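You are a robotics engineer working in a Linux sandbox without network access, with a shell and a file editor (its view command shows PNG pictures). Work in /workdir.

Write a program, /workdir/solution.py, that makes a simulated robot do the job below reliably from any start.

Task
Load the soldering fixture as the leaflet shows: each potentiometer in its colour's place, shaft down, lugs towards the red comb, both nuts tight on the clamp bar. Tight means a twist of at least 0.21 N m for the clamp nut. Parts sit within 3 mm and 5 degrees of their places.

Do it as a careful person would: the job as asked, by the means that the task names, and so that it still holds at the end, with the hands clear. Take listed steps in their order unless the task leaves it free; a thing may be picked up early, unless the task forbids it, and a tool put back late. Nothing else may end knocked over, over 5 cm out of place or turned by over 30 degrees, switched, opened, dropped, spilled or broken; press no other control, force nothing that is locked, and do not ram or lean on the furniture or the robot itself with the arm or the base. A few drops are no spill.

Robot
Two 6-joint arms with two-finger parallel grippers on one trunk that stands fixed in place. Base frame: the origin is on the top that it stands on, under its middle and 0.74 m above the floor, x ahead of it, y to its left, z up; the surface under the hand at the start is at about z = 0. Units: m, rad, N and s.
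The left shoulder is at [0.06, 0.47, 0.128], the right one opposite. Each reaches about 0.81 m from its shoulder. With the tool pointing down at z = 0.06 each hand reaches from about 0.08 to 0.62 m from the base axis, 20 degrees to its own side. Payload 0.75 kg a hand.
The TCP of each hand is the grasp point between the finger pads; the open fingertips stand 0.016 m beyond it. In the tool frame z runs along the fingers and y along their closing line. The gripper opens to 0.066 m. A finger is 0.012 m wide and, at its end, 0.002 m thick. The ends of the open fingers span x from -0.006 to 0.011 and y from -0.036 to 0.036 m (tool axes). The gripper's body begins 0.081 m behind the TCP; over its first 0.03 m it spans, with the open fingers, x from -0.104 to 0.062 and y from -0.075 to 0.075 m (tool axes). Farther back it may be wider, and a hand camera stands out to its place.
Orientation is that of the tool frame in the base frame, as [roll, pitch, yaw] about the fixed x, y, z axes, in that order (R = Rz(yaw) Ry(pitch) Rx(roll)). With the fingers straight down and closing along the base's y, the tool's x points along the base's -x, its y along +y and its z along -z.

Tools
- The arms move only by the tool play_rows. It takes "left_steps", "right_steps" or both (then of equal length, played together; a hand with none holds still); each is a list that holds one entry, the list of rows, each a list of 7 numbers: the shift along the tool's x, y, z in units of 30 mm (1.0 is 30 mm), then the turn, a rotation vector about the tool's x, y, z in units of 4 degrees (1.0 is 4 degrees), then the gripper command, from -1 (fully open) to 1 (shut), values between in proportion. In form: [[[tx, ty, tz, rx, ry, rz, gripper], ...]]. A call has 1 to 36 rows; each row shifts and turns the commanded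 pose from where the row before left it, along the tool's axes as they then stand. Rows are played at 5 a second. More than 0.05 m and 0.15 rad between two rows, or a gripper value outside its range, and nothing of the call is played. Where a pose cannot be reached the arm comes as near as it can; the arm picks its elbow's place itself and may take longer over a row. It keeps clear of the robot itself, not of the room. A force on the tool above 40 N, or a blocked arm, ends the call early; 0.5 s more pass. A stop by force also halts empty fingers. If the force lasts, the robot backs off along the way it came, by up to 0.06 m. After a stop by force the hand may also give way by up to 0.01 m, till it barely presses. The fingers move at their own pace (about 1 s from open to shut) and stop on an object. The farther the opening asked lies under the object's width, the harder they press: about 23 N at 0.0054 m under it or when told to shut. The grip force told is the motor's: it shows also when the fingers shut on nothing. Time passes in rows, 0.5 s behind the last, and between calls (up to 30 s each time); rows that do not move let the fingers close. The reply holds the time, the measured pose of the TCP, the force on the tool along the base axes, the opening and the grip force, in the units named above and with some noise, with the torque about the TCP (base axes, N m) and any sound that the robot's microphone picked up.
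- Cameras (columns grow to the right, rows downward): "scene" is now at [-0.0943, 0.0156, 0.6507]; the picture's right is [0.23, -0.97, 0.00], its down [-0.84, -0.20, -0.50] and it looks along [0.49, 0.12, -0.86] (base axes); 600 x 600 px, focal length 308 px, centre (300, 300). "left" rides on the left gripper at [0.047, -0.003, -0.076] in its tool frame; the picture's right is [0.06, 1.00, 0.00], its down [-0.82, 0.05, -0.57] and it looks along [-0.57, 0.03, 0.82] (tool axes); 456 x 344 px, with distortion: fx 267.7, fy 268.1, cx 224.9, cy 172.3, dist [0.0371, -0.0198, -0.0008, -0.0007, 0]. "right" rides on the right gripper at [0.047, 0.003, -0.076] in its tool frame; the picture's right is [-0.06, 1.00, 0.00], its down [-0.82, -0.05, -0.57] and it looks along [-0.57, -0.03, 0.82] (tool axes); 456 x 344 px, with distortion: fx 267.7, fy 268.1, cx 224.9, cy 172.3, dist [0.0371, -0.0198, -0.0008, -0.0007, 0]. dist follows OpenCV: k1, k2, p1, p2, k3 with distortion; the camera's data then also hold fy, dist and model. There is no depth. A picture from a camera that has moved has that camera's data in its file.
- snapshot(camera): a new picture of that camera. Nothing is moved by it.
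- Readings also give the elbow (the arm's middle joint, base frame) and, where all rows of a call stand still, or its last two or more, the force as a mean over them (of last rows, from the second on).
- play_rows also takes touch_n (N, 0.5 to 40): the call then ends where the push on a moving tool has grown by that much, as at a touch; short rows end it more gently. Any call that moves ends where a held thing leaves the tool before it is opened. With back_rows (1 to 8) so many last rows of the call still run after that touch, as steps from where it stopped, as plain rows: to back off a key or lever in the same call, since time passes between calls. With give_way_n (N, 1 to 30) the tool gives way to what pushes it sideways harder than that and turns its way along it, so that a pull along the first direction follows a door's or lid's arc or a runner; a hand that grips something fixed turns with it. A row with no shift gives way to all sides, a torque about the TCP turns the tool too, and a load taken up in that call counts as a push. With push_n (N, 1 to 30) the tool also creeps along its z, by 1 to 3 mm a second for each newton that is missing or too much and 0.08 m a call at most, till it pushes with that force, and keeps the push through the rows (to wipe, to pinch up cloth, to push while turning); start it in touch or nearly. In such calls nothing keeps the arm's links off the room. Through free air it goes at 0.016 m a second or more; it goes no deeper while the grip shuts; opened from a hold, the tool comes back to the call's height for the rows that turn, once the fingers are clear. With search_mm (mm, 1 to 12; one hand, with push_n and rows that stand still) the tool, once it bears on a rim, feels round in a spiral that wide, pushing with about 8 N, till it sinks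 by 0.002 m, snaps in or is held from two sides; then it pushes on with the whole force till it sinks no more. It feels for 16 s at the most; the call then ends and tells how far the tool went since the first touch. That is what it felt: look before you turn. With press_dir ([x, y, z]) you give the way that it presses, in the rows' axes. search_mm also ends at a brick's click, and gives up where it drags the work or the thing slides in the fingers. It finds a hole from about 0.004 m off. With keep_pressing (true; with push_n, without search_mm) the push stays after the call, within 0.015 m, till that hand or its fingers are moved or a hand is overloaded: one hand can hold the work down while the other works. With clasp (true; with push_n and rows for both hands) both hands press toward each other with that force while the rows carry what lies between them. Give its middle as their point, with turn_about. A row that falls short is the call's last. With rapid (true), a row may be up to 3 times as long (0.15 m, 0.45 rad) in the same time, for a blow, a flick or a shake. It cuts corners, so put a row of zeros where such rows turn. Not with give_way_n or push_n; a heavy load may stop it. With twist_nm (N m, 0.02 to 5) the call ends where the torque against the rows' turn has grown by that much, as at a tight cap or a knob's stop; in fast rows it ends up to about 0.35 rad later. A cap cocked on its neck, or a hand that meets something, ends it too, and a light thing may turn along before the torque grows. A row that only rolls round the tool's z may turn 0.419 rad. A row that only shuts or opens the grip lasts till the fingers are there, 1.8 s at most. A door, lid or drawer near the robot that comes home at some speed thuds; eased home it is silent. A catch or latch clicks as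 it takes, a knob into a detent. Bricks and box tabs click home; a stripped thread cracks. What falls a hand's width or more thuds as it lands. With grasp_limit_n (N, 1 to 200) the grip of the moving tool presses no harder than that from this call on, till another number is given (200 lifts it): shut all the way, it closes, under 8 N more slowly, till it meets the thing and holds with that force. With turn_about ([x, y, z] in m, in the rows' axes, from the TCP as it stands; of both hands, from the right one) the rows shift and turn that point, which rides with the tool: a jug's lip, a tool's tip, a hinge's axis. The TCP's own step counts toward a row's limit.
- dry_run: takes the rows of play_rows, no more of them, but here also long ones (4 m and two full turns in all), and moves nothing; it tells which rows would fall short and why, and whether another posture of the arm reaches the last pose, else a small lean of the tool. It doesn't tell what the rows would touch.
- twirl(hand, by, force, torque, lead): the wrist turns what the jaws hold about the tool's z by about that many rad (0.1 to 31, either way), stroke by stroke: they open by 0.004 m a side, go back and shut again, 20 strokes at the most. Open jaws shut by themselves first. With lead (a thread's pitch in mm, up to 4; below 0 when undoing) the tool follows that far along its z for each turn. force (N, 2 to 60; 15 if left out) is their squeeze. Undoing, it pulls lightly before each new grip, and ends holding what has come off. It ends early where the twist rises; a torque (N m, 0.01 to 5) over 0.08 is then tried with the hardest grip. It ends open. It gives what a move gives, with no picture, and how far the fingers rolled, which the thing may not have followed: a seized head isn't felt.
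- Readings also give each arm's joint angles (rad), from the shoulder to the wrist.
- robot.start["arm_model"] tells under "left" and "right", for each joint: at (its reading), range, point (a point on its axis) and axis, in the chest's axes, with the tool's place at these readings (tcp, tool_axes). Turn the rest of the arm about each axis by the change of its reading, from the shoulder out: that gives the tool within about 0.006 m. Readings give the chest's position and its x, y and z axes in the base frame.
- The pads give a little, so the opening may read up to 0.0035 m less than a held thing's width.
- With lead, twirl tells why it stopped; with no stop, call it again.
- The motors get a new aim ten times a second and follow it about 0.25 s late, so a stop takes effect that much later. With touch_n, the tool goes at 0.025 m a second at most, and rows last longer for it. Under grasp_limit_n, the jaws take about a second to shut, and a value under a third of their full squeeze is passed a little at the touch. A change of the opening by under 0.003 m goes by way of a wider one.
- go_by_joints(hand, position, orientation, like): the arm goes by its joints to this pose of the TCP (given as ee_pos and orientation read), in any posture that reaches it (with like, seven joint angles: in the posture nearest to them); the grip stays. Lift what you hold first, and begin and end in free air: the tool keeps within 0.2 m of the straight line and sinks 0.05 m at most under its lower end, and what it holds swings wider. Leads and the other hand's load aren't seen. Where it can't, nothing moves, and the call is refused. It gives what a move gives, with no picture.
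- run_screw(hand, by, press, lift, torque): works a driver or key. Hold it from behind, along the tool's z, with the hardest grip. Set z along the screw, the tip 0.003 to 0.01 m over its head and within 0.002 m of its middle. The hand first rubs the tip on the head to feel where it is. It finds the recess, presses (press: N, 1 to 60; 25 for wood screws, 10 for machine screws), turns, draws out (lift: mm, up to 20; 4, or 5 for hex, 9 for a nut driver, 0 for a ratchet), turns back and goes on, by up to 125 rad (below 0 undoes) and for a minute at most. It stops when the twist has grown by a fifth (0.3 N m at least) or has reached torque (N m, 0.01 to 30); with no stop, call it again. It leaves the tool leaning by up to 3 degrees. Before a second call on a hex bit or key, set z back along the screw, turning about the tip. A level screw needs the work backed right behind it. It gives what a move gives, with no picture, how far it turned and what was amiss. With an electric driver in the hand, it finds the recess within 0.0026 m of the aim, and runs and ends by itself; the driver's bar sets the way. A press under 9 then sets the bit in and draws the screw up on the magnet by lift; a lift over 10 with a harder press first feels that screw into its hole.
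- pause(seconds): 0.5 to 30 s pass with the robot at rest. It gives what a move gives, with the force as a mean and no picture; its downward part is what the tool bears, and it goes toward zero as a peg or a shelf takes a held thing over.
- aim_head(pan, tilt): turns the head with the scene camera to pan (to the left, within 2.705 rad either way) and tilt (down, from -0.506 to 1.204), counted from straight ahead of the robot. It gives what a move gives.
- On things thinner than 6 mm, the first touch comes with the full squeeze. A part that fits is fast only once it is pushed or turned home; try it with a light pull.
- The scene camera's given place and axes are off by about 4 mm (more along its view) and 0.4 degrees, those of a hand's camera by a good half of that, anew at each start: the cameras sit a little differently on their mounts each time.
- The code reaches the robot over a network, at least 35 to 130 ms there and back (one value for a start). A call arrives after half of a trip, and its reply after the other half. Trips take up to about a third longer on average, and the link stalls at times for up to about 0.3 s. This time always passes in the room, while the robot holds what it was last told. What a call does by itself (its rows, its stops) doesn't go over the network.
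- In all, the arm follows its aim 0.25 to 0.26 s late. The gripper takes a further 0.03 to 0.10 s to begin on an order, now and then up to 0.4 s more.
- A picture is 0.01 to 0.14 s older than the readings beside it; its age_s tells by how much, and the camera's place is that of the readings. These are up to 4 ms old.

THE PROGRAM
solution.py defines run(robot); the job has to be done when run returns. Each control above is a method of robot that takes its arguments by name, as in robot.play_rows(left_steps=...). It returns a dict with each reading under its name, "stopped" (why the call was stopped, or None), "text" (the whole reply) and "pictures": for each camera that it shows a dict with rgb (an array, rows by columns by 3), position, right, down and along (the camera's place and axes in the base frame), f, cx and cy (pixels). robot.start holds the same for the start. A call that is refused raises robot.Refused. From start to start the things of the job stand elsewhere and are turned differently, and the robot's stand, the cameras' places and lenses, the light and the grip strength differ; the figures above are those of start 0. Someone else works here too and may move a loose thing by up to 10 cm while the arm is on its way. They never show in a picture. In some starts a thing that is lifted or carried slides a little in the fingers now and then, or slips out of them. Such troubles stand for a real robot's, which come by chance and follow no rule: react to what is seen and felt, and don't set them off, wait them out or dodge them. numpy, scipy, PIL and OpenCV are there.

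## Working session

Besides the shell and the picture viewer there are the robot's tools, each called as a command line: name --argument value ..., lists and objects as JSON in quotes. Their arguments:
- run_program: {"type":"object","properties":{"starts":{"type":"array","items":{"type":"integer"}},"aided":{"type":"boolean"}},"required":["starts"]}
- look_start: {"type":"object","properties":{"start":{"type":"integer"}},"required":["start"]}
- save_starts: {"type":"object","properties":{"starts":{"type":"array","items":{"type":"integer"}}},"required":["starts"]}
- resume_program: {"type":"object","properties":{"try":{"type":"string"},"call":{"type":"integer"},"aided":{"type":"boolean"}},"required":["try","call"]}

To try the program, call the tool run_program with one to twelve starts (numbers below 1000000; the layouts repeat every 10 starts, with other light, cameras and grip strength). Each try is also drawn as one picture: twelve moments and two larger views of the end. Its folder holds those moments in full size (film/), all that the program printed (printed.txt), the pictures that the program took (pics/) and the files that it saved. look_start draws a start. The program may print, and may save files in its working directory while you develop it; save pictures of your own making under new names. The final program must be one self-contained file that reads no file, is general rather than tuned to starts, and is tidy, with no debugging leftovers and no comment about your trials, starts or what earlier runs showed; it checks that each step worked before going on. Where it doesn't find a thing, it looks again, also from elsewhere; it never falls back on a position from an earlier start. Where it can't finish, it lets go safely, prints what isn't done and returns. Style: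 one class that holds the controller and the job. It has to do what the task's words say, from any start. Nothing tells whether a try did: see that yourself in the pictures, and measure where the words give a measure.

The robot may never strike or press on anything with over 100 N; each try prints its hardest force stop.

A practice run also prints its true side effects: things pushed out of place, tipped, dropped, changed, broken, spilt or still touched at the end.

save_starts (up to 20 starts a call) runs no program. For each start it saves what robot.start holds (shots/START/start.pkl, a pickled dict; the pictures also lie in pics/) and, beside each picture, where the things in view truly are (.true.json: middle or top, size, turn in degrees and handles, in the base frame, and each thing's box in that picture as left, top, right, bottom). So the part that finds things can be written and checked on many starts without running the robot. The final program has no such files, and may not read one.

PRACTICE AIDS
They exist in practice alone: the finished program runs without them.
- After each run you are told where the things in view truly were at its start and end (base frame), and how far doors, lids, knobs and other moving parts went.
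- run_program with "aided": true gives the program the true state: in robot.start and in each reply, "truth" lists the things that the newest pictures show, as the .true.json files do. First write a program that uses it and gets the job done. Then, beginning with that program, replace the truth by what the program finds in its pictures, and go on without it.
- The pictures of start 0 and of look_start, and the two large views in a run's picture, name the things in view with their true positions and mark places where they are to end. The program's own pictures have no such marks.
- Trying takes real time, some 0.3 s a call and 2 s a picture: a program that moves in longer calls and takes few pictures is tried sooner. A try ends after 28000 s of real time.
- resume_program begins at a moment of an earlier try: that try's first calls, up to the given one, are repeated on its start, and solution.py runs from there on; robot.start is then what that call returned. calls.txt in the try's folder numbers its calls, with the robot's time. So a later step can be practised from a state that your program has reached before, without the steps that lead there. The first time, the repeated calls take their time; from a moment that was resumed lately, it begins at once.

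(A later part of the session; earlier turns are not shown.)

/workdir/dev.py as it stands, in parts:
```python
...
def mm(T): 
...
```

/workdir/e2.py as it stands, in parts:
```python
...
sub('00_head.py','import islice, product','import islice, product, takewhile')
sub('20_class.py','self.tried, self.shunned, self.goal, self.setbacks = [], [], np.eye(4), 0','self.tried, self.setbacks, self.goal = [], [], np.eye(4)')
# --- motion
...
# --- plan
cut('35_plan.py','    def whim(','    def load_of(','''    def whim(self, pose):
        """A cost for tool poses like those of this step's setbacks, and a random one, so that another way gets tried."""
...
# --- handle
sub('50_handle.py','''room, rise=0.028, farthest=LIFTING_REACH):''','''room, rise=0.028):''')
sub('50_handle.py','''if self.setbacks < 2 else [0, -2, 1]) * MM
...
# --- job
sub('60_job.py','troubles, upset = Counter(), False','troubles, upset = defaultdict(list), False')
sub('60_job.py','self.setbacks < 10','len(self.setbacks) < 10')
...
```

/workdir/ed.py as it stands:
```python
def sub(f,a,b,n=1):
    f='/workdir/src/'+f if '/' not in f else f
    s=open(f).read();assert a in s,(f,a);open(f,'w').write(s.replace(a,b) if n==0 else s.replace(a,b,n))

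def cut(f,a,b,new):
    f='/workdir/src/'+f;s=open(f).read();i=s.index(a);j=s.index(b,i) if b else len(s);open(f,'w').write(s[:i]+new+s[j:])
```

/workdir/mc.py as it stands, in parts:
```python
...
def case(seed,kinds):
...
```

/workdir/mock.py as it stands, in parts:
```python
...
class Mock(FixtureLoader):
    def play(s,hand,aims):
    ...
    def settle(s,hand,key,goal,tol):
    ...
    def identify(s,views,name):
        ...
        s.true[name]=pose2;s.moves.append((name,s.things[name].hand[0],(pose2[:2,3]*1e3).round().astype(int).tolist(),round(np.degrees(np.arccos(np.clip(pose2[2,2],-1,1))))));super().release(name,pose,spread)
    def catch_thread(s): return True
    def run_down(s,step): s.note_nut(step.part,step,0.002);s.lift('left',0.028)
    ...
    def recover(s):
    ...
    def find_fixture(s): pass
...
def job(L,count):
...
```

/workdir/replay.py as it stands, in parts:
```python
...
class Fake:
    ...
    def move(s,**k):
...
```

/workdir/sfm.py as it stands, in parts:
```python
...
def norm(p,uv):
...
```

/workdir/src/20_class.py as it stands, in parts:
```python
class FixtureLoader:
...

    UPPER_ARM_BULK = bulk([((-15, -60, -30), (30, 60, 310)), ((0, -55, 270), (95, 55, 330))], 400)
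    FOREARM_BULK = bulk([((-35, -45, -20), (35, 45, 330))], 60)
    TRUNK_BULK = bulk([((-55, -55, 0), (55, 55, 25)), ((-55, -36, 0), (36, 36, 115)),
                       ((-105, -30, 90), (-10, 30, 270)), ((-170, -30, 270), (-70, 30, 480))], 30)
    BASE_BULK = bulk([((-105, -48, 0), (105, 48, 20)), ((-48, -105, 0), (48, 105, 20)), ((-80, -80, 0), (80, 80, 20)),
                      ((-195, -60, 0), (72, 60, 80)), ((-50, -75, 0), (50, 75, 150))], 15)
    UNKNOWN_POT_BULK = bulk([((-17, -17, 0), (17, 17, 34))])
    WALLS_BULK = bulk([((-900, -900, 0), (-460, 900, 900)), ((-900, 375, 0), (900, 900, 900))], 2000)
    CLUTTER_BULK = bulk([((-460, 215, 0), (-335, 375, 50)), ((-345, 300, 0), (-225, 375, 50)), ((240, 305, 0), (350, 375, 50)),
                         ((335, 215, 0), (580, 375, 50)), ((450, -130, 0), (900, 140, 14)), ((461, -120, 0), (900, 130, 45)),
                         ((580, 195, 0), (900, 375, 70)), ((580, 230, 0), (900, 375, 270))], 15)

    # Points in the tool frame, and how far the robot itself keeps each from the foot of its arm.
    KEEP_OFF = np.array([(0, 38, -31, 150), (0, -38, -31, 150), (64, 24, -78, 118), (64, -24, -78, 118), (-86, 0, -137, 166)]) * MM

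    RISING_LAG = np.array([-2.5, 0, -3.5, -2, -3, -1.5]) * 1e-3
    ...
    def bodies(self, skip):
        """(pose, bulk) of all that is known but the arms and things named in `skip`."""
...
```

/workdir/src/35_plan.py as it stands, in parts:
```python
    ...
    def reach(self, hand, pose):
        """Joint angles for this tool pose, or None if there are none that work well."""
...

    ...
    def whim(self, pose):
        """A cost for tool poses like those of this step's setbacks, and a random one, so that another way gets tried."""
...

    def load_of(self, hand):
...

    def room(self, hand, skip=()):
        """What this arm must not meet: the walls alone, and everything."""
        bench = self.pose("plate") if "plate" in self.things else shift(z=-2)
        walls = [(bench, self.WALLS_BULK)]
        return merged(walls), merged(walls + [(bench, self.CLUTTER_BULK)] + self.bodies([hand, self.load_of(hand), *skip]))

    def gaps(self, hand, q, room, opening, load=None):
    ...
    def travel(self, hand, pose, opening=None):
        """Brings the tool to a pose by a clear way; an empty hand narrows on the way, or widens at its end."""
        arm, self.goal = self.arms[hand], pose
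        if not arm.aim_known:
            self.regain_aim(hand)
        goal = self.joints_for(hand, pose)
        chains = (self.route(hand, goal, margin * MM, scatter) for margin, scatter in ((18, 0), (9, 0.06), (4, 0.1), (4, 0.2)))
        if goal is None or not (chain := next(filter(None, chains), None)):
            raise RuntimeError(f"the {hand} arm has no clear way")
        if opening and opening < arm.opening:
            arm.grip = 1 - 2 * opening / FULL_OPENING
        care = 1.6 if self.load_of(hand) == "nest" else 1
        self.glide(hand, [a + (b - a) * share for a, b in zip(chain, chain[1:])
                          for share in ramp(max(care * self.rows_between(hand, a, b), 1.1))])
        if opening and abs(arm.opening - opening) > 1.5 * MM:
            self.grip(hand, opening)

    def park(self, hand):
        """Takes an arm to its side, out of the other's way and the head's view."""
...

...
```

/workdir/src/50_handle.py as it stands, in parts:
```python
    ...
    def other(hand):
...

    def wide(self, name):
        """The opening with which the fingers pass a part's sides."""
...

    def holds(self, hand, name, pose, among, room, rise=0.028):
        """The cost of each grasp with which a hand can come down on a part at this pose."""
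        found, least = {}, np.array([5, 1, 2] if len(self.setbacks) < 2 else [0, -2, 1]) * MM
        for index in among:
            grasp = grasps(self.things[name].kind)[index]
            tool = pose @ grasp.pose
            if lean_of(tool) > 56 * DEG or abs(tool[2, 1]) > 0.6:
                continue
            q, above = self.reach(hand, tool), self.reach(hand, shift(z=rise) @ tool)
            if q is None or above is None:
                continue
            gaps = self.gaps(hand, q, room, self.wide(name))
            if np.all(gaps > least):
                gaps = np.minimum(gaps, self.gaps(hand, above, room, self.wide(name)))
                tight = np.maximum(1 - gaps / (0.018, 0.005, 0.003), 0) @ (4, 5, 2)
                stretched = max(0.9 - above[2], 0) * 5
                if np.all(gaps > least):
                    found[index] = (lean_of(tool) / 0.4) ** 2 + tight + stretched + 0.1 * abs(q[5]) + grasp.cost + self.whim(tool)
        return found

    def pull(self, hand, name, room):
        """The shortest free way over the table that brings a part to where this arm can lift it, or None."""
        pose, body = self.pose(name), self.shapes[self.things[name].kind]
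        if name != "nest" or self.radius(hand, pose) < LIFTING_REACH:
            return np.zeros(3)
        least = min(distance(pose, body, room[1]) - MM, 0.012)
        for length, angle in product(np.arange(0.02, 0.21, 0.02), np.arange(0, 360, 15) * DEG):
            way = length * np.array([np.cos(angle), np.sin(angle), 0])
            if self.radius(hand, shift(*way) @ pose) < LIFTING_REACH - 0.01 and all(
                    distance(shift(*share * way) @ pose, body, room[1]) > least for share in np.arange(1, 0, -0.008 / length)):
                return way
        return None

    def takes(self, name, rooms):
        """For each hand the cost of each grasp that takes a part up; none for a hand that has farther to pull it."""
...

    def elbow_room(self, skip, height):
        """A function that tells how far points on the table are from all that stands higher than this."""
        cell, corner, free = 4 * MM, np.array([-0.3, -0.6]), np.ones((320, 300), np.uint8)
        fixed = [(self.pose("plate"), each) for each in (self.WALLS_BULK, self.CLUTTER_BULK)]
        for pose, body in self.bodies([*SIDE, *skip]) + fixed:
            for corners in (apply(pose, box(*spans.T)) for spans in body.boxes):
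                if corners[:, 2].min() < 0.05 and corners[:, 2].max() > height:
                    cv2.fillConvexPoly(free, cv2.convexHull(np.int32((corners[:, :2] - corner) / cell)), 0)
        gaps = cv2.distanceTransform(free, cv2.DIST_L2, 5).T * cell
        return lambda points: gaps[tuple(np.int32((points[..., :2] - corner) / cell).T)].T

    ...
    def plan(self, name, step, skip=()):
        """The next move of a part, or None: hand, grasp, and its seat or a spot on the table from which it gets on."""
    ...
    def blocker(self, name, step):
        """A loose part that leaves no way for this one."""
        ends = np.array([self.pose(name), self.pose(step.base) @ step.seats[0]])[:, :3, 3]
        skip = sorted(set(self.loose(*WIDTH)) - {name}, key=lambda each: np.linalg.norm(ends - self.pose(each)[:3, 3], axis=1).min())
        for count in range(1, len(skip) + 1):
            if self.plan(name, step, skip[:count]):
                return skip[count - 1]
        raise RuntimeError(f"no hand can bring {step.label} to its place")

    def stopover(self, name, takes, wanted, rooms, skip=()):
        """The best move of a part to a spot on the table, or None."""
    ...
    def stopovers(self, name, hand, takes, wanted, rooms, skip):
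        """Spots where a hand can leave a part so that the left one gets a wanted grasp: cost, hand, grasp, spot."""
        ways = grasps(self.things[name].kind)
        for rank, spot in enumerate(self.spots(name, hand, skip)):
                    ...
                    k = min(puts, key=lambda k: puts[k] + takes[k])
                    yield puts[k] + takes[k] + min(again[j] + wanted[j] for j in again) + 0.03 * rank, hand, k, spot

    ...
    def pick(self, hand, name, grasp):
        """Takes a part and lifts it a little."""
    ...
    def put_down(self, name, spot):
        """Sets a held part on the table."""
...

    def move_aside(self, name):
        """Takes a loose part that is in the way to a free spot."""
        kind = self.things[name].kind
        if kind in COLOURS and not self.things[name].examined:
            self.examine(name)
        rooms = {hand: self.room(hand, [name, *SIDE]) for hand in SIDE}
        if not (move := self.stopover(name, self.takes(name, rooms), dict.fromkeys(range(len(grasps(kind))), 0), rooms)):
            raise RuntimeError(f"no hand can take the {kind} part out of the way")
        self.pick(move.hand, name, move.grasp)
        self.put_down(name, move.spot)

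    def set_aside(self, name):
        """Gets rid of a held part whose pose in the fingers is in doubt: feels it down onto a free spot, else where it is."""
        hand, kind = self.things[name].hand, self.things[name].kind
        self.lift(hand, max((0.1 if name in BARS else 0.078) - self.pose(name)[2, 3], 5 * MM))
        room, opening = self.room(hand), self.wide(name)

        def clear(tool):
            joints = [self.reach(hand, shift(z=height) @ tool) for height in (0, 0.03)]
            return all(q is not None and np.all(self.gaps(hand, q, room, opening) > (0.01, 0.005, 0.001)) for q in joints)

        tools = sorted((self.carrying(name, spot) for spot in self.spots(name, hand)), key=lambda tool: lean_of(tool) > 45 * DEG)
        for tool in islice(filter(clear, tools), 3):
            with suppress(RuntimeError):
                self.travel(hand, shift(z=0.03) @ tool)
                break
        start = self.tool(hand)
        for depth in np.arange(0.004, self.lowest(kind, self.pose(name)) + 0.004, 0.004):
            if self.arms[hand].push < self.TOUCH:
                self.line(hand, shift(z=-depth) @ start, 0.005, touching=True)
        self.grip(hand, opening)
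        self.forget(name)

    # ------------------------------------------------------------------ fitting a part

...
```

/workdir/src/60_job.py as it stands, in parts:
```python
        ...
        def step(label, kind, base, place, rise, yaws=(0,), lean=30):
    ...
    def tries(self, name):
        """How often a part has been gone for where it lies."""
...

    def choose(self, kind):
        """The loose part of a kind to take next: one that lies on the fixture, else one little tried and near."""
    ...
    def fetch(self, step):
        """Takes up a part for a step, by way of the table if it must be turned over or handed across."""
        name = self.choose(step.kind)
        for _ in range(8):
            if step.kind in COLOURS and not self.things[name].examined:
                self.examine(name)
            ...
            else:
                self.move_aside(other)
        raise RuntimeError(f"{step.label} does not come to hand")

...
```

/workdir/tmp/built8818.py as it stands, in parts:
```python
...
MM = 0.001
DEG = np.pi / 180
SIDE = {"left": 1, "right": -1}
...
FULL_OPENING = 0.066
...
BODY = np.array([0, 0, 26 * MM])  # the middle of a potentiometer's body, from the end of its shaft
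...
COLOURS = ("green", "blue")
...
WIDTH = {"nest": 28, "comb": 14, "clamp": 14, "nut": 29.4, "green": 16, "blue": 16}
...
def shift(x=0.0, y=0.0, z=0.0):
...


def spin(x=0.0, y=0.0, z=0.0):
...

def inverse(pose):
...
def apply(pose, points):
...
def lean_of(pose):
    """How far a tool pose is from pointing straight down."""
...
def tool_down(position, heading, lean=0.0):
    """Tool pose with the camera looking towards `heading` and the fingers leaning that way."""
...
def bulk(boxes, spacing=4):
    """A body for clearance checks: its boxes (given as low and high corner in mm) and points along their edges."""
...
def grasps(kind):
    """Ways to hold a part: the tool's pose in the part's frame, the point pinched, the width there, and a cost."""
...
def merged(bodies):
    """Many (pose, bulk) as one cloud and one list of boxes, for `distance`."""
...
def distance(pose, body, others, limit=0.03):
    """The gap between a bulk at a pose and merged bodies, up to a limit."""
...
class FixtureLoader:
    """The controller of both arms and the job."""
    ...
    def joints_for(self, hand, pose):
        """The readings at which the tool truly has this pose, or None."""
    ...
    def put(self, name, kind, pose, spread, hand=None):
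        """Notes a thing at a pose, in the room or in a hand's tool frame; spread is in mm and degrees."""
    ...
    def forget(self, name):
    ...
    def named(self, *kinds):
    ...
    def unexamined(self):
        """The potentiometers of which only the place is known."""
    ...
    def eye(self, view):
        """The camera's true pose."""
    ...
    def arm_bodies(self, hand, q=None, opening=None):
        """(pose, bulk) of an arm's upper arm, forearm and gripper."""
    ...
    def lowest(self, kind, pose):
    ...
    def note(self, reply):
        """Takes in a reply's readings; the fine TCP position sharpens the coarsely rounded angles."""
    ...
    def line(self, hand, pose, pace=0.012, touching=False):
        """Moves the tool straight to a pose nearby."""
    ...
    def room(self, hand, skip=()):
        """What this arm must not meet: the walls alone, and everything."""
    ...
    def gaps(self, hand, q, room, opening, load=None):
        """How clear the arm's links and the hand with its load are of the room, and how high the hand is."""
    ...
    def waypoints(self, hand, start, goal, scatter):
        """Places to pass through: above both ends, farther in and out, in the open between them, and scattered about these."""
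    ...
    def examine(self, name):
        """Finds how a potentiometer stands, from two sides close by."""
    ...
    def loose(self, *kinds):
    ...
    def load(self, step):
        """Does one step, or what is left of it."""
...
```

View /workdir/tmp.jpg

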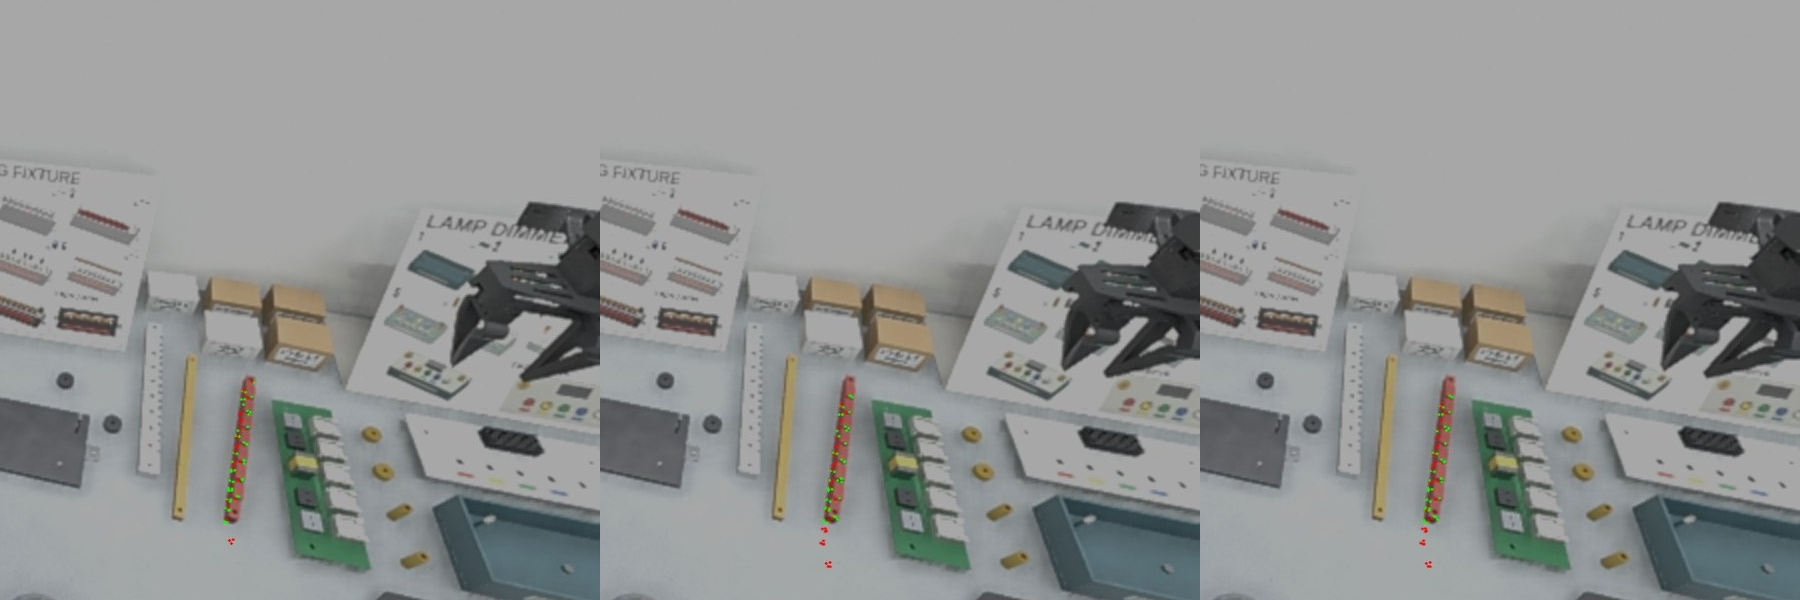

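```bash
cd /workdir && cat >> mock.py <<'EOF'
def sheet(ims,cols,f='/workdir/tmp.jpg'):
    ims=list(ims)
    while len(ims)%cols: ims.append(ims[0]*0)
    cv2.imwrite(f,np.vstack([np.hstack(ims[i:i+cols]) for i in range(0,len(ims),cols)]))
EOF
cat > t30.py <<'EOF'
exec(open('/workdir/mc.py').read().split("if __name__")[0])
import traceback
r0=Mock.route
def route(s,hand,goal,margin,scatter):
    t=time.time();r=r0(s,hand,goal,margin,scatter);room=s.room(hand);a=s.arms[hand]
    if not r or len(r)>3 or margin<.018: print([f.name for f in traceback.extract_stack()[-6:-3]],margin,r and len(r),'start',a.q,s.gaps(hand,a.q,room,a.opening)*1e3,'goal',goal,s.gaps(hand,goal,room,a.opening)*1e3,a.opening,round(time.time()-t,1))
    return r
Mock.route=route
for seed in (9,32):
    L,name,index,p=case(seed,['green','blue']);L.choose=lambda k:name
    if seed==32: L.setbacks=[np.eye(4)]*2
    try: L.load(L.todo[index])
    except RuntimeError as e: print(e)
    del L.choose
EOF
python t30.py
```

```text
['load', 'fetch', 'pick'] 0.018000000000000002 None start [-0.65  0.89  0.63  0.06  1.84 -2.75] [30.   30.   72.39] goal [-0.56  0.99  0.59 -0.14  1.87 -0.31] [30.    3.63 32.  ] 0.066 0.9
['load', 'fetch', 'pick'] 0.009000000000000001 None start [-0.65  0.89  0.63  0.06  1.84 -2.75] [30.   30.   72.39] goal [-0.56  0.99  0.59 -0.14  1.87 -0.31] [30.    3.63 32.  ] 0.066 2.3
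['load', 'fetch', 'pick'] 0.004 None start [-0.65  0.89  0.63  0.06  1.84 -2.75] [30.   30.   72.39] goal [-0.56  0.99  0.59 -0.14  1.87 -0.31] [30.    3.63 32.  ] 0.066 2.1
['load', 'fetch', 'pick'] 0.004 None start [-0.65  0.89  0.63  0.06  1.84 -2.75] [30.   30.   72.39] goal [-0.56  0.99  0.59 -0.14  1.87 -0.31] [30.    3.63 32.  ] 0.066 2.3
the left arm has no clear way
['load', 'fetch', 'pick'] 0.018000000000000002 None start [ 0.08  0.45  1.58 -0.82  1.31  1.89] [30.   20.68 78.2 ] goal [-0.64  0.69  1.3   0.64  1.49 -2.19] [30.   -0.66 30.48] 0.066 0.9
['load', 'fetch', 'pick'] 0.009000000000000001 None start [ 0.08  0.45  1.58 -0.82  1.31  1.89] [30.   20.68 78.2 ] goal [-0.64  0.69  1.3   0.64  1.49 -2.19] [30.   -0.66 30.48] 0.066 2.5
['load', 'fetch', 'pick'] 0.004 None start [ 0.08  0.45  1.58 -0.82  1.31  1.89] [30.   20.68 78.2 ] goal [-0.64  0.69  1.3   0.64  1.49 -2.19] [30.   -0.66 30.48] 0.066 3.2
['load', 'fetch', 'pick'] 0.004 None start [ 0.08  0.45  1.58 -0.82  1.31  1.89] [30.   20.68 78.2 ] goal [-0.64  0.69  1.3   0.64  1.49 -2.19] [30.   -0.66 30.48] 0.066 2.9
the left arm has no clear way
```

```bash
cd /workdir && cat > e3.py <<'EOF'
from ed import sub, cut
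sub('35_plan.py','''an empty hand narrows on the way, or widens at its end."""''','''an empty hand may narrow before that or widen after it."""''')
sub('35_plan.py','''        goal = self.joints_for(hand, pose)
        chains''','''        if opening and opening < arm.opening - 1.5 * MM:
            self.grip(hand, opening)
        goal = self.joints_for(hand, pose)
        chains''')
sub('35_plan.py','''        if opening and opening < arm.opening:
            arm.grip = 1 - 2 * opening / FULL_OPENING
''','')
sub('35_plan.py','if opening and abs(arm.opening - opening) > 1.5 * MM:','if opening and opening > arm.opening + 1.5 * MM:')
cut('50_handle.py','    def holds(','    def pull(','''    def strain(self, hand, tool, opening, room, rise=0.028):
        """The cost of coming down to a tool pose with the fingers this far open; infinite if that cannot be done."""
        least, gaps = np.array([5, 1, 2] if len(self.setbacks) < 2 else [0, -2, 1]) * MM, np.inf
        if lean_of(tool) > 56 * DEG or abs(tool[2, 1]) > 0.6:
            return np.inf
        for height in (0, rise):
            q = self.reach(hand, shift(z=height) @ tool)
            if q is None or np.any((gaps := np.minimum(gaps, self.gaps(hand, q, room, opening))) <= least):
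                return np.inf
        tight, stretched = np.maximum(1 - gaps / (0.018, 0.005, 0.003), 0) @ (4, 5, 2), max(0.9 - q[2], 0) * 5
        return (lean_of(tool) / 0.4) ** 2 + tight + stretched + 0.1 * abs(q[5]) + self.whim(tool)

    def holds(self, hand, name, pose, among, room, rise=0.028):
        """The cost of each grasp with which a hand can come down on a part at this pose."""
        ways = grasps(self.things[name].kind)
        costs = {k: self.strain(hand, pose @ ways[k].pose, self.wide(name), room, rise) + ways[k].cost for k in among}
        return {k: cost for k, cost in costs.items() if cost < np.inf}

''')
sub('50_handle.py','''        """A loose part that leaves no way for this one."""''','''        """A loose part that leaves no way for this one, or None."""''')
sub('50_handle.py','''        for count in range(1, len(skip) + 1):
            if self.plan(name, step, skip[:count]):
                return skip[count - 1]
        raise RuntimeError(f"no hand can bring {step.label} to its place")
''','''        if not self.plan(name, step, skip):
            return None
        return next((other for count, other in enumerate(skip, 1) if self.plan(name, step, skip[:count])), None)
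''')
sub('50_handle.py','''                    yield puts[k] + takes[k] + min(again[j] + wanted[j] for j in again) + 0.03 * rank, hand, k, spot''',
'''                    later = min(again[j] + wanted[j] for j in again) - 1.5 * np.log(len(again))
                    yield puts[k] + takes[k] + later + 0.03 * rank, hand, k, spot''')
cut('50_handle.py','    def move_aside(','    def set_aside(','''    def move_aside(self, name):
        """Takes a loose part that is in the way to a free spot."""
        if name in self.unexamined():
            self.examine(name)
        rooms = {hand: self.room(hand, [name, *SIDE]) for hand in SIDE}
        any_way = dict.fromkeys(range(len(grasps(self.things[name].kind))), 0)
        if not (move := self.stopover(name, self.takes(name, rooms), any_way, rooms)):
            return self.grab(name)
        self.pick(move.hand, name, move.grasp)
        self.put_down(name, move.spot)

    def grab(self, name):
        """Sets aside a potentiometer that no exact grasp reaches, taken in any way that the fingers get round it."""
        kind, pose, options = self.things[name].kind, self.pose(name), []
        if kind not in COLOURS:
            raise RuntimeError(f"no hand can move the {kind} part")
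        height = apply(pose, BODY)[2] + 1.5 * MM
        for hand, (middle, opening) in product(SIDE, ((BODY, 0.028), (BODY, 0.036), ((0, -0.005, 0.018), 0.05))):
            room = self.room(hand, SIDE)
            for heading, lean in product(range(0, 360, 15), range(-50, 51, 10)):
                tool = tool_down((*apply(pose, middle)[:2], height), heading * DEG, lean * DEG) @ shift(-2.6 * MM, 0, -12 * MM)
                options.append((self.strain(hand, tool, opening, room) + 100 * opening, hand, tool, opening))
        cost, hand, tool, opening = min(options, key=lambda option: option[0])
        if cost == np.inf:
            raise RuntimeError(f"no hand can get at a {kind} potentiometer")
        self.park(self.other(hand))
        self.travel(hand, shift(z=0.028) @ tool, opening)
        self.line(hand, tool, 0.008)
        self.settle(hand, np.eye(4), tool, [1, 1, 0.7, 2, 2, 2])
        self.grip(hand, 0)
        self.put(name, kind, inverse(self.tool(hand)) @ pose, [0] * 6, hand)
        self.recover()

''')
cut('60_job.py','        name = self.choose(step.kind)\n        for _ in range(8)','        raise RuntimeError(f"{step.label} does not come','''        name = None
        for _ in range(10):
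            if name not in self.things:
                name = self.choose(step.kind)
            if name in self.unexamined():
                self.examine(name)
            if move := self.plan(name, step):
                self.pick(move.hand, name, move.grasp)
                if move.spot is None:
                    return name, move.seat
                self.put_down(name, move.spot)
            elif not (other := self.blocker(name, step)):
                self.grab(name)
            elif other in self.unexamined():
                self.examine(other)
            elif self.things[other].kind == step.kind and not self.tries(other):
                name = other
            else:
                self.move_aside(other)
''')
sub('./mock.py','''    def catch_thread(''','''    def forget(s,name):
        if s.things[name].hand and name in s.true:
            p=s.pose(name);k=s.things[name].kind;s.true[name]=shift(z=-s.lowest(k,p))@p;s.moves.append((name,'ASIDE',(p[:2,3]*1e3).round().astype(int).tolist()))
        super().forget(name)
    def grip(s,hand,opening):
        s.arms[hand].grip=1-2*opening/FULL_OPENING;s.play(hand,[])
        if not opening: s.arms[hand].opening=0.016
    def catch_thread(''')
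EOF
python e3.py; (python mc.py green,blue "[16,32,38,48,50]" > mc_a.txt 2>&1 &); python mc.py green,blue "[9,15,49,79,63,51]"; sleep 20; cat mc_a.txt
```

```text
9 BAD green 56 [485. 185.] tilt 180 moves 0 88s {'the left arm has no clear way': 10} 
15 OK  blue 60 [392.  57.] tilt 180 moves 3 14s  
49 BAD green 53 [188. 568.] tilt 90 moves 0 24s {'no hand can get at a green potentiometer': 10} 
79 BAD green 53 [187. 528.] tilt 0 moves 0 25s {'no hand can get at a green potentiometer': 10} 
63 OK  green 56 [313. 560.] tilt 180 moves 4 18s  
51 OK  green 56 [189. 368.] tilt 90 moves 2 19s {'no hand can get at a green potentiometer': 2} 
16 OK  blue 57 [561. 447.] tilt 90 moves 3 9s  
32 BAD blue 60 [504. 299.] tilt 90 moves 0 82s {'no hand can get at a blue potentiometer': 2, 'the left arm has no clear way': 8} 
38 OK  green 54 [340. 527.] tilt 90 moves 4 13s  
48 OK  green 54 [230. 487.] tilt 90 moves 3 17s  
50 BAD green 59 [308. 572.] tilt 180 moves 0 25s {'no hand can get at a green potentiometer': 10} 
```

```bash
cd /workdir && grep -n "def grab" src/50_handle.py && python t30.py 2>&1 | cut -c1-260; python mcd.py green,blue "[9,32,49,79,50]"
```

```text
240:    def grab(self, name):
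['load', 'fetch', 'pick'] 0.018000000000000002 None start [-0.65  0.89  0.63  0.06  1.84 -2.75] [30.   30.   72.39] goal [-0.56  0.99  0.59 -0.14  1.87 -0.31] [30.    3.63 32.  ] 0.027 0.9
['load', 'fetch', 'pick'] 0.009000000000000001 None start [-0.65  0.89  0.63  0.06  1.84 -2.75] [30.   30.   72.39] goal [-0.56  0.99  0.59 -0.14  1.87 -0.31] [30.    3.63 32.  ] 0.027 2.2
['load', 'fetch', 'pick'] 0.004 None start [-0.65  0.89  0.63  0.06  1.84 -2.75] [30.   30.   72.39] goal [-0.56  0.99  0.59 -0.14  1.87 -0.31] [30.    3.63 32.  ] 0.027 2.2
['load', 'fetch', 'pick'] 0.004 None start [-0.65  0.89  0.63  0.06  1.84 -2.75] [30.   30.   72.39] goal [-0.56  0.99  0.59 -0.14  1.87 -0.31] [30.    3.63 32.  ] 0.027 2.4
the left arm has no clear way
['load', 'fetch', 'pick'] 0.018000000000000002 None start [ 0.08  0.45  1.58 -0.82  1.31  1.89] [30.   13.83 78.2 ] goal [-0.64  0.69  1.3   0.64  1.49 -2.19] [30.   -1.37 30.48] 0.027 1.0
['load', 'fetch', 'pick'] 0.009000000000000001 None start [ 0.08  0.45  1.58 -0.82  1.31  1.89] [30.   13.83 78.2 ] goal [-0.64  0.69  1.3   0.64  1.49 -2.19] [30.   -1.37 30.48] 0.027 2.7
['load', 'fetch', 'pick'] 0.004 None start [ 0.08  0.45  1.58 -0.82  1.31  1.89] [30.   13.83 78.2 ] goal [-0.64  0.69  1.3   0.64  1.49 -2.19] [30.   -1.37 30.48] 0.027 4.4
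['load', 'fetch', 'pick'] 0.004 None start [ 0.08  0.45  1.58 -0.82  1.31  1.89] [30.   13.83 78.2 ] goal [-0.64  0.69  1.3   0.64  1.49 -2.19] [30.   -1.37 30.48] 0.027 3.0
the left arm has no clear way
9 green 56 485.0 184.7 32.0 108.2 -143.8 -0.0 {'floor': 27, 'ok': 13, 'reach': 24, 'hand-green 54': 2} [(array([30.  , 23.71,  6.  ]), 0), (array([30.  ,  4.74,  6.  ]), 0)]
32 blue 60 510.1 324.0 8.0 -15.2 -119.6 119.6 {'floor': 16, 'hand-blue 55': 5, 'ok': 14, 'hand-leaflet': 37} [(array([27.28, -1.14,  3.17]), 30), (array([27.97, -1.29,  4.  ]), 20)]
49 green 53 162.3 566.2 8.0 -3.8 89.9 3.8 {'floor': 2, 'hand-wall': 3, 'reach': 3} [(array([-33.76, -46.85,   6.  ]), 0), (array([-32.46, -47.27,   6.  ]), 0)]
79 green 53 186.6 528.5 0.0 -0.0 -0.0 -136.3 {'reach': 20, 'hand-robot': 21, 'hand-wall': 74, 'hand-rack': 5, 'floor': 2, 'shy': 24} [(array([12.51, -3.61, 22.48]), 40), (array([ 7.87, -4.07, 23.17]), 30)]
50 green 59 308.3 571.6 32.0 120.7 133.5 0.0 {'reach': 27, 'floor': 25, 'hand-wall': 14} [(array([-39.58, -48.57,  -1.52]), 40), (array([-38.24, -48.57,   2.48]), 40)]
```

View /workdir/tmp.jpg

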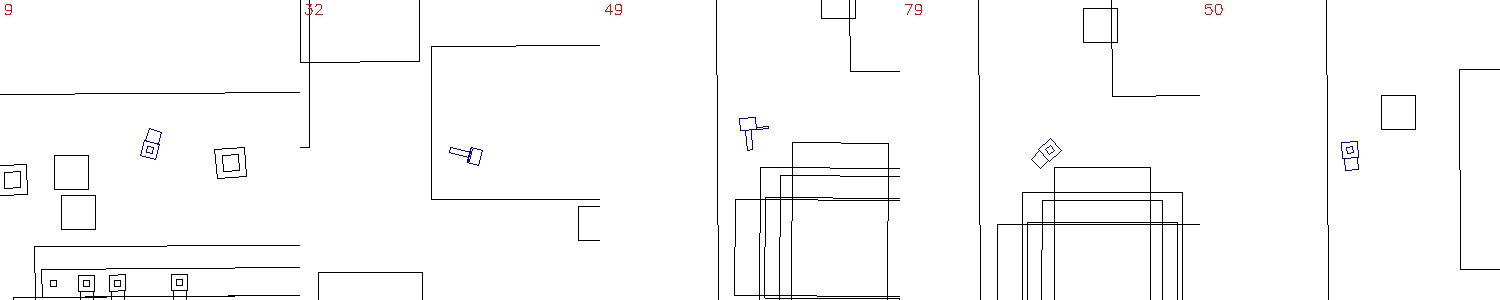

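```bash
cd /workdir && cat > t31.py <<'EOF'
exec(open('/workdir/mcd.py').read().split("if __name__")[0])
L,name,index,p=case(9,['green','blue']);L.choose=lambda k:name
try: L.load(L.todo[index])
except RuntimeError as e: print(e)
g=L.joints_for('left',L.goal);print(mm(L.goal),lean_of(L.goal)/DEG);room=L.room('left')
b=L.arm_bodies('left',g,.027)[2]
print({n:round(distance(*b,merged([(L.pose(n),L.UNKNOWN_POT_BULK if n in L.unexamined() else L.shapes[L.things[n].kind])]))*1e3,1) for n in L.things})
for w in L.waypoints('left',L.arms['left'].q,g,0):
    print(w,(L.tool('left',w)-L.goal)[:3,3]*1e3,np.array([L.gaps('left',g+(w-g)*s,room,.027)[1] for s in (.03,.1,.2,.4,.7,1)])*1e3)
EOF
python t31.py | cut -c1-200
```

```text
Traceback (most recent call last):
  File "/workdir/t31.py", line 1, in <module>
    exec(open('/workdir/mcd.py').read().split("if __name__")[0])
    ~~~~^^^^^^^^^^^^^^^^^^^^^^^^^^^^^^^^^^^^^^^^^^^^^^^^^^^^^^^^
  File "<string>", line 1
    exec(open('/workdir/mc.py').read().split("
                                             ^
SyntaxError: unterminated string literal (detected at line 1)
```

```bash
cd /workdir && sed -i "1s/.*/exec(open('\/workdir\/mc.py').read().rsplit('if __name__',1)[0])/" mcd.py && sed -i "1s/.*/exec(open('\/workdir\/mcd.py').read().rsplit('if __name__',1)[0])/" t31.py && python t31.py | cut -c1-300
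```

```text
the left arm has no clear way
492.0 182.7 48.3 -22.4 -158.6 -4.0 20.00000000000001
{'plate': np.float64(30.0), 'leaflet': np.float64(3.6), 'rack': np.float64(30.0), 'nest': np.float64(30.0), 'clamp': np.float64(30.0), 'comb': np.float64(30.0), 'green 53': np.float64(30.0), 'green 54': np.float64(30.0), 'blue 55': np.float64(30.0), 'green 56': np.float64(10.5), 'blue 57': np.float6
[-0.65  0.58  1.13  0.06  1.67 -2.77] [-49.92  24.42  66.85] [-0.14  7.17  2.61 23.46 30.   30.  ]
[-0.65  0.56  1.    0.06  1.81 -2.75] [-49.92  24.42 111.85] [-0.83  4.8  -0.99 30.   30.   30.  ]
[-0.65  0.3   1.58  0.06  1.5  -2.78] [-113.55   72.92   66.85] [-1.33  3.12  3.11 30.   30.   30.  ]
[-0.65  0.26  1.48  0.06  1.63 -2.77] [-113.55   72.92  111.85] [-0.85  0.32  8.57 30.   30.   30.  ]
[-0.65  0.25  1.22  0.07  1.89 -2.74] [-113.55   72.92  191.85] [ 0.35  0.43 16.65 30.   30.   30.  ]
[-0.56  0.66  1.13 -0.13  1.67 -0.29] [-50.87  31.81  25.  ] [ 2.28 -0.97  1.32  0.73 13.63 24.78]
[-0.56  0.63  1.04 -0.14  1.79 -0.3 ] [-50.87  31.81  70.  ] [ 1.51 -1.01  6.16  6.07 30.   30.  ]
[-0.56  0.65  0.74 -0.15  2.07 -0.34] [-50.87  31.81 150.  ] [ 0.39  2.75 -1.4  21.42 30.   30.  ]
[-0.56  0.39  1.6  -0.13  1.47 -0.27] [-118.71   74.22   25.  ] [ 1.26  0.11  3.29 14.27 21.92 10.2 ]
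[-0.56  0.34  1.52 -0.13  1.6  -0.29] [-118.71   74.22   70.  ] [ 0.34  3.1  -0.41 25.52 30.   30.  ]
[-0.56  0.29  1.32 -0.14  1.85 -0.31] [-118.71   74.22  150.  ] [-1.05  4.8   8.7  30.   30.   30.  ]
[-0.67 -0.16  2.01 -0.04  1.27 -2.75] [-193.96  104.2   101.73] [ 1.56  3.41 24.12 30.   30.   30.  ]
[-0.67 -0.19  1.64 -0.04  1.67 -2.75] [-193.96  104.2   221.73] [ 0.24  9.89 30.   30.   30.   30.  ]
[-0.66  0.23  1.54 -0.04  1.36 -2.75] [-98.52  31.46 101.73] [-0.73  0.84  7.26 30.   30.   30.  ]
[-0.66  0.23  1.13 -0.04  1.77 -2.75] [-98.52  31.46 221.73] [ 1.    1.11 18.97 30.   30.   30.  ]
[-0.62 -0.16  2.01 -0.04  1.27 -2.75] [-185.75  115.4   101.73] [ 1.21  2.36 21.74 30.   30.   30.  ]
[-0.62 -0.16  2.01 -0.04  1.27 -0.31] [-185.45  116.81  101.73] [-1.11 -0.9  21.29 30.   30.   30.  ]
[-0.62 -0.19  1.64 -0.04  1.67 -2.75] [-185.75  115.4   221.73] [ 0.66  8.84 30.   30.   30.   30.  ]
[-0.62 -0.19  1.64 -0.04  1.67 -0.31] [-185.45  116.81  221.73] [ 0.14  4.47 30.   30.   30.   30.  ]
[-0.62  0.23  1.54 -0.04  1.36 -2.75] [-87.04  47.14 101.73] [-1.08  2.17  4.82 30.   30.   30.  ]
[-0.62  0.23  1.54 -0.04  1.36 -0.31] [-86.76  48.56 101.73] [-1.23  5.43  4.36 30.   30.   30.  ]
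[-0.62  0.23  1.13 -0.04  1.77 -2.75] [-87.05  47.14 221.73] [ 0.65  0.04 16.53 30.   30.   30.  ]
[-0.62  0.23  1.13 -0.04  1.77 -0.31] [-86.76  48.56 221.73] [-0.61  1.32 16.   30.   30.   30.  ]
[-0.58 -0.16  2.01 -0.04  1.27 -0.31] [-177.83  128.39  101.73] [-0.68  0.25 19.04 30.   30.   30.  ]
[-0.58 -0.19  1.64 -0.04  1.67 -0.31] [-177.83  128.39  221.73] [-0.28  3.31 30.   30.   30.   30.  ]
[-0.57  0.22  1.54 -0.04  1.36 -0.31] [-76.09  64.77 101.73] [-0.86  4.01  2.05 30.   30.   30.  ]
[-0.57  0.23  1.13 -0.04  1.77 -0.31] [-76.09  64.77 221.73] [-0.39  2.49 13.69 30.   30.   30.  ]
```

```bash
cd /workdir && cat > e4.py <<'EOF'
from ed import sub, cut
sub('20_class.py','''    WALLS_BULK =''','''    LEAFLET_BULK = bulk([((-218, 0, 0), (218, 120, 307))], 12)
    WALLS_BULK =''')
sub('35_plan.py','''        bench = self.pose("plate") if "plate" in self.things else shift(z=-2)
        walls = [(bench, self.WALLS_BULK)]
        return merged(walls), merged(walls + [(bench, self.CLUTTER_BULK)] + self.bodies([hand, self.load_of(hand), *skip]))
''','''        scenery = self.scenery()
        return merged(scenery[:1]), merged(scenery + self.bodies([hand, self.load_of(hand), "leaflet", *skip]))
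''')
sub('35_plan.py','''    def room(self''','''    def scenery(self):
        """(pose, bulk) of the walls, of what stands along them, and of the leaflet with the space behind it."""
        bench, leaflet = (self.pose(name) if name in self.things else shift(z=-2) for name in ("plate", "leaflet"))
        return [(bench, self.WALLS_BULK), (bench, self.CLUTTER_BULK), (leaflet, self.LEAFLET_BULK)]

    def room(self''')
sub('50_handle.py','''        fixed = [(self.pose("plate"), each) for each in (self.WALLS_BULK, self.CLUTTER_BULK)]
        for pose, body in self.bodies([*SIDE, *skip]) + fixed:''','''        for pose, body in self.bodies([*SIDE, *skip]) + self.scenery():''')
sub('./mc.py','''    L.choose=lambda k:name
    try: ok,tr=job(L,index+1)
    finally: del L.choose
''','''    last=max(i for i,s in enumerate(L.todo) if s.kind==kind)
    def choose(k):
        if k==kind and not L.tried: L.tried.append(L.pose(name)[:2,3]);return name
        return Mock.choose(L,k)
    def advance():
        if L.things.get(name) and L.things[name].seated: L.todo=[s for s in L.todo if s.done]
        else: Mock.advance(L)
    L.choose,L.advance,L.tried=choose,advance,[]
    try: ok,tr=job(L,last+1)
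    finally: del L.choose,L.advance
''')
EOF
python e4.py; (timeout 570 python mc.py green,blue "range(0,900,2)" > mc_a.txt 2>&1 &) ; timeout 570 python mc.py green,blue "range(1,900,2)" > mc_b.txt 2>&1; cat mc_a.txt mc_b.txt | wc -l; cat mc_a.txt mc_b.txt | grep -E "BAD|\{|Error|\[\(" | cut -c1-300
```

```text
151
50 BAD green 59 [308. 572.] tilt 180 moves 0 24s {'no hand can get at a green potentiometer': 10} 
86 OK  blue 60 [195. 449.] tilt 180 moves 2 10s {'no hand can get at a blue potentiometer': 2} 
152 OK  blue 58 [159. 364.] tilt 180 moves 3 15s {'no hand can get at a blue potentiometer': 2} 
49 BAD green 53 [188. 568.] tilt 90 moves 2 29s {'no hand can get at a green potentiometer': 11} 
51 OK  green 56 [189. 368.] tilt 90 moves 2 20s {'no hand can get at a green potentiometer': 2} 
63 OK  green 56 [313. 560.] tilt 180 moves 5 23s  [('blue 58', 'l', [134, 170], 0), ('green 56', 'l', [50, 170], 180), ('green 56', 'l', [32, 188], 90), ('green 56', 'l', [24, 170], 90), ('green 56', 'l', [296, 149], 0)]
79 BAD green 53 [187. 528.] tilt 0 moves 0 26s {'no hand can get at a green potentiometer': 10} 
97 BAD green 54 [157. 557.] tilt 0 moves 0 24s {'no hand can get at a green potentiometer': 10} 
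137 BAD green 56 [154. 595.] tilt 180 moves 0 22s {'no hand can get at a green potentiometer': 10} 
```

```bash
cd /workdir && cat > t32.py <<'EOF'
exec(open('/workdir/mc.py').read().rsplit('if __name__',1)[0])
for seed in (50,49,79,97,137):
    L,name,index,p=case(seed,['green','blue']);L.identify([],name);L.setbacks=[np.eye(4)]*2
    for n in L.loose(*WIDTH):
        if n!=name: L.forget(n)
    room=L.room('left',SIDE);pose=L.pose(name);out=[];t=time.time()
    for op,h,l,s,d in product((.028,.04),range(0,360,15),range(-50,51,10),(0,-15,15,-30,30),(12,15)):
        tool=tool_down((*apply(pose,BODY)[:2],apply(pose,BODY)[2]+.003),h*DEG,l*DEG)@spin(x=s*DEG)@shift(-.0026,0,-d*MM)
        c=L.strain('left',tool,op,room)
        if c<np.inf: out.append((round(c,1),op,h,l,s,d))
    print(seed,len(out),sorted(out)[:4],Counter(o[4] for o in out),round(time.time()-t))
EOF
python t32.py & (timeout 400 python mc.py nest,comb,clamp,nut "range(0,900)" > mc_a.txt 2>&1); wait; wc -l mc_a.txt; cat mc_a.txt | grep -E "BAD|\{|Error|\[\(" | cut -c1-300
```

```text
50 33 [(np.float64(8.5), 0.04, 285, -30, 0, 12), (np.float64(8.7), 0.04, 270, -30, 0, 12), (np.float64(8.7), 0.04, 285, -30, 0, 15), (np.float64(8.8), 0.028, 255, -30, 0, 15)] Counter({0: 27, 15: 4, -15: 2}) 6
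49 0 [] Counter() 6
79 126 [(np.float64(3.3), 0.04, 30, -30, -30, 15), (np.float64(3.6), 0.04, 225, 20, 30, 15), (np.float64(4.1), 0.04, 15, -20, -15, 12), (np.float64(4.1), 0.04, 15, -10, -15, 15)] Counter({30: 40, -30: 36, -15: 34, 15: 12, 0: 4}) 6
97 24 [(np.float64(4.9), 0.04, 240, 20, 30, 15), (np.float64(5.5), 0.04, 240, 20, 30, 12), (np.float64(5.7), 0.04, 45, -10, -30, 12), (np.float64(6.7), 0.04, 225, 30, 30, 15)] Counter({30: 12, -30: 8, 15: 4}) 6
137 0 [] Counter() 6
105 mc_a.txt
14 OK  nest [ 312. -208.] tilt 0 moves 4 19s {'no hand can move the comb part': 2} 
```

```bash
cd /workdir && cat > e5.py <<'EOF'
from ed import sub, cut
sub('50_handle.py','''        height = apply(pose, BODY)[2] + 1.5 * MM
        for hand, (middle, opening) in product(SIDE, ((BODY, 0.028), (BODY, 0.036), ((0, -0.005, 0.018), 0.05))):
            room = self.room(hand, SIDE)
            for heading, lean in product(range(0, 360, 15), range(-50, 51, 10)):
                tool = tool_down((*apply(pose, middle)[:2], height), heading * DEG, lean * DEG) @ shift(-2.6 * MM, 0, -12 * MM)
                options.append((self.strain(hand, tool, opening, room) + 100 * opening, hand, tool, opening))
''','''        for hand, (middle, opening) in product(SIDE, ((BODY, 0.028), (BODY, 0.04), ((0, -0.005, 0.018), 0.05))):
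            room, place = self.room(hand, SIDE), (*apply(pose, middle)[:2], apply(pose, BODY)[2] + 2.5 * MM)
            for heading, lean, tilt in product(range(0, 360, 15), range(-50, 51, 10), range(-30, 31, 15)):
                tool = tool_down(place, heading * DEG, lean * DEG) @ spin(x=tilt * DEG) @ shift(-2.6 * MM, 0, -12.5 * MM)
                options.append((self.strain(hand, tool, opening, room) + 100 * opening + abs(tilt) / 10, hand, tool, opening))
''')
EOF
python e5.py; cat > t33.py <<'EOF'
exec(open('/workdir/sn.py').read().split('@lru_cache(1)')[0])
import json
KIND={'nest bar':'nest','clamp bar':'clamp','lead comb':'comb','green potentiometer':'green','blue potentiometer':'blue','clamp nut':'nut'}
for run in sys.argv[1:]:
    start,log=pickle.load(open(f'/workdir/runs/{run}/log.pkl','rb'));lay=int(run.split('start')[1])%10
    i=next(i for i,(n,k,r) in enumerate(log) if n=='snapshot')
    class R:
        def snapshot(s,camera): return log[i][2]
    r=R();r.start=start;L=FixtureLoader(r)
    def pb():
        for n,k,x in log[:i]: L.note(x)
    L.park_both=pb;L.find_fixture()
    T=[(KIND[t['name']],np.array(t['centre'])) for t in json.load(open(glob.glob(f'/workdir/shots/{lay}/pics/*scene.true.json')[0]))['things'] if t['name'] in KIND]
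    miss=[(k,c[:2]) for k,c in T if not any(np.linalg.norm(L.pose(n)[:2,3]-c[:2])<.025 for n in L.named(k))]
    extra=[(n,L.pose(n)[:2,3]) for n in L.named(*WIDTH) if not any(np.linalg.norm(L.pose(n)[:2,3]-c[:2])<.025 for k,c in T if k==L.things[n].kind)]
    print(run,len(L.named(*WIDTH)),'missing',miss,'extra',extra)
EOF
python t33.py $(ls runs | grep -E '^025_') > a.txt & python t33.py $(ls runs | grep -E '^02[24]_'); wait; cat a.txt;  python mc.py green,blue "[50,79,97]"
```

```text
022_start1 13 missing [] extra []
022_start10 13 missing [] extra []
022_start2 13 missing [] extra []
022_start3 13 missing [] extra []
022_start4 13 missing [] extra []
022_start5 13 missing [] extra []
022_start6 13 missing [] extra []
022_start7 13 missing [] extra []
022_start8 13 missing [] extra []
022_start9 13 missing [] extra []
024_start11 13 missing [] extra []
024_start12 13 missing [] extra []
024_start13 13 missing [] extra []
024_start14 13 missing [] extra []
024_start15 13 missing [] extra []
024_start17 13 missing [] extra []
024_start19 13 missing [] extra []
024_start20 13 missing [] extra []
025_start21 13 missing [] extra []
025_start22 13 missing [] extra []
025_start23 13 missing [] extra []
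025_start24 13 missing [] extra []
025_start25 13 missing [] extra []
025_start26 13 missing [] extra []
025_start27 13 missing [] extra []
025_start28 13 missing [] extra []
025_start29 13 missing [] extra []
025_start30 13 missing [] extra []
50 OK  green 59 [308. 572.] tilt 180 moves 3 29s {'no hand can get at a green potentiometer': 2} 
79 OK  green 53 [187. 528.] tilt 0 moves 2 12s  
97 OK  green 54 [157. 557.] tilt 0 moves 2 11s  
```

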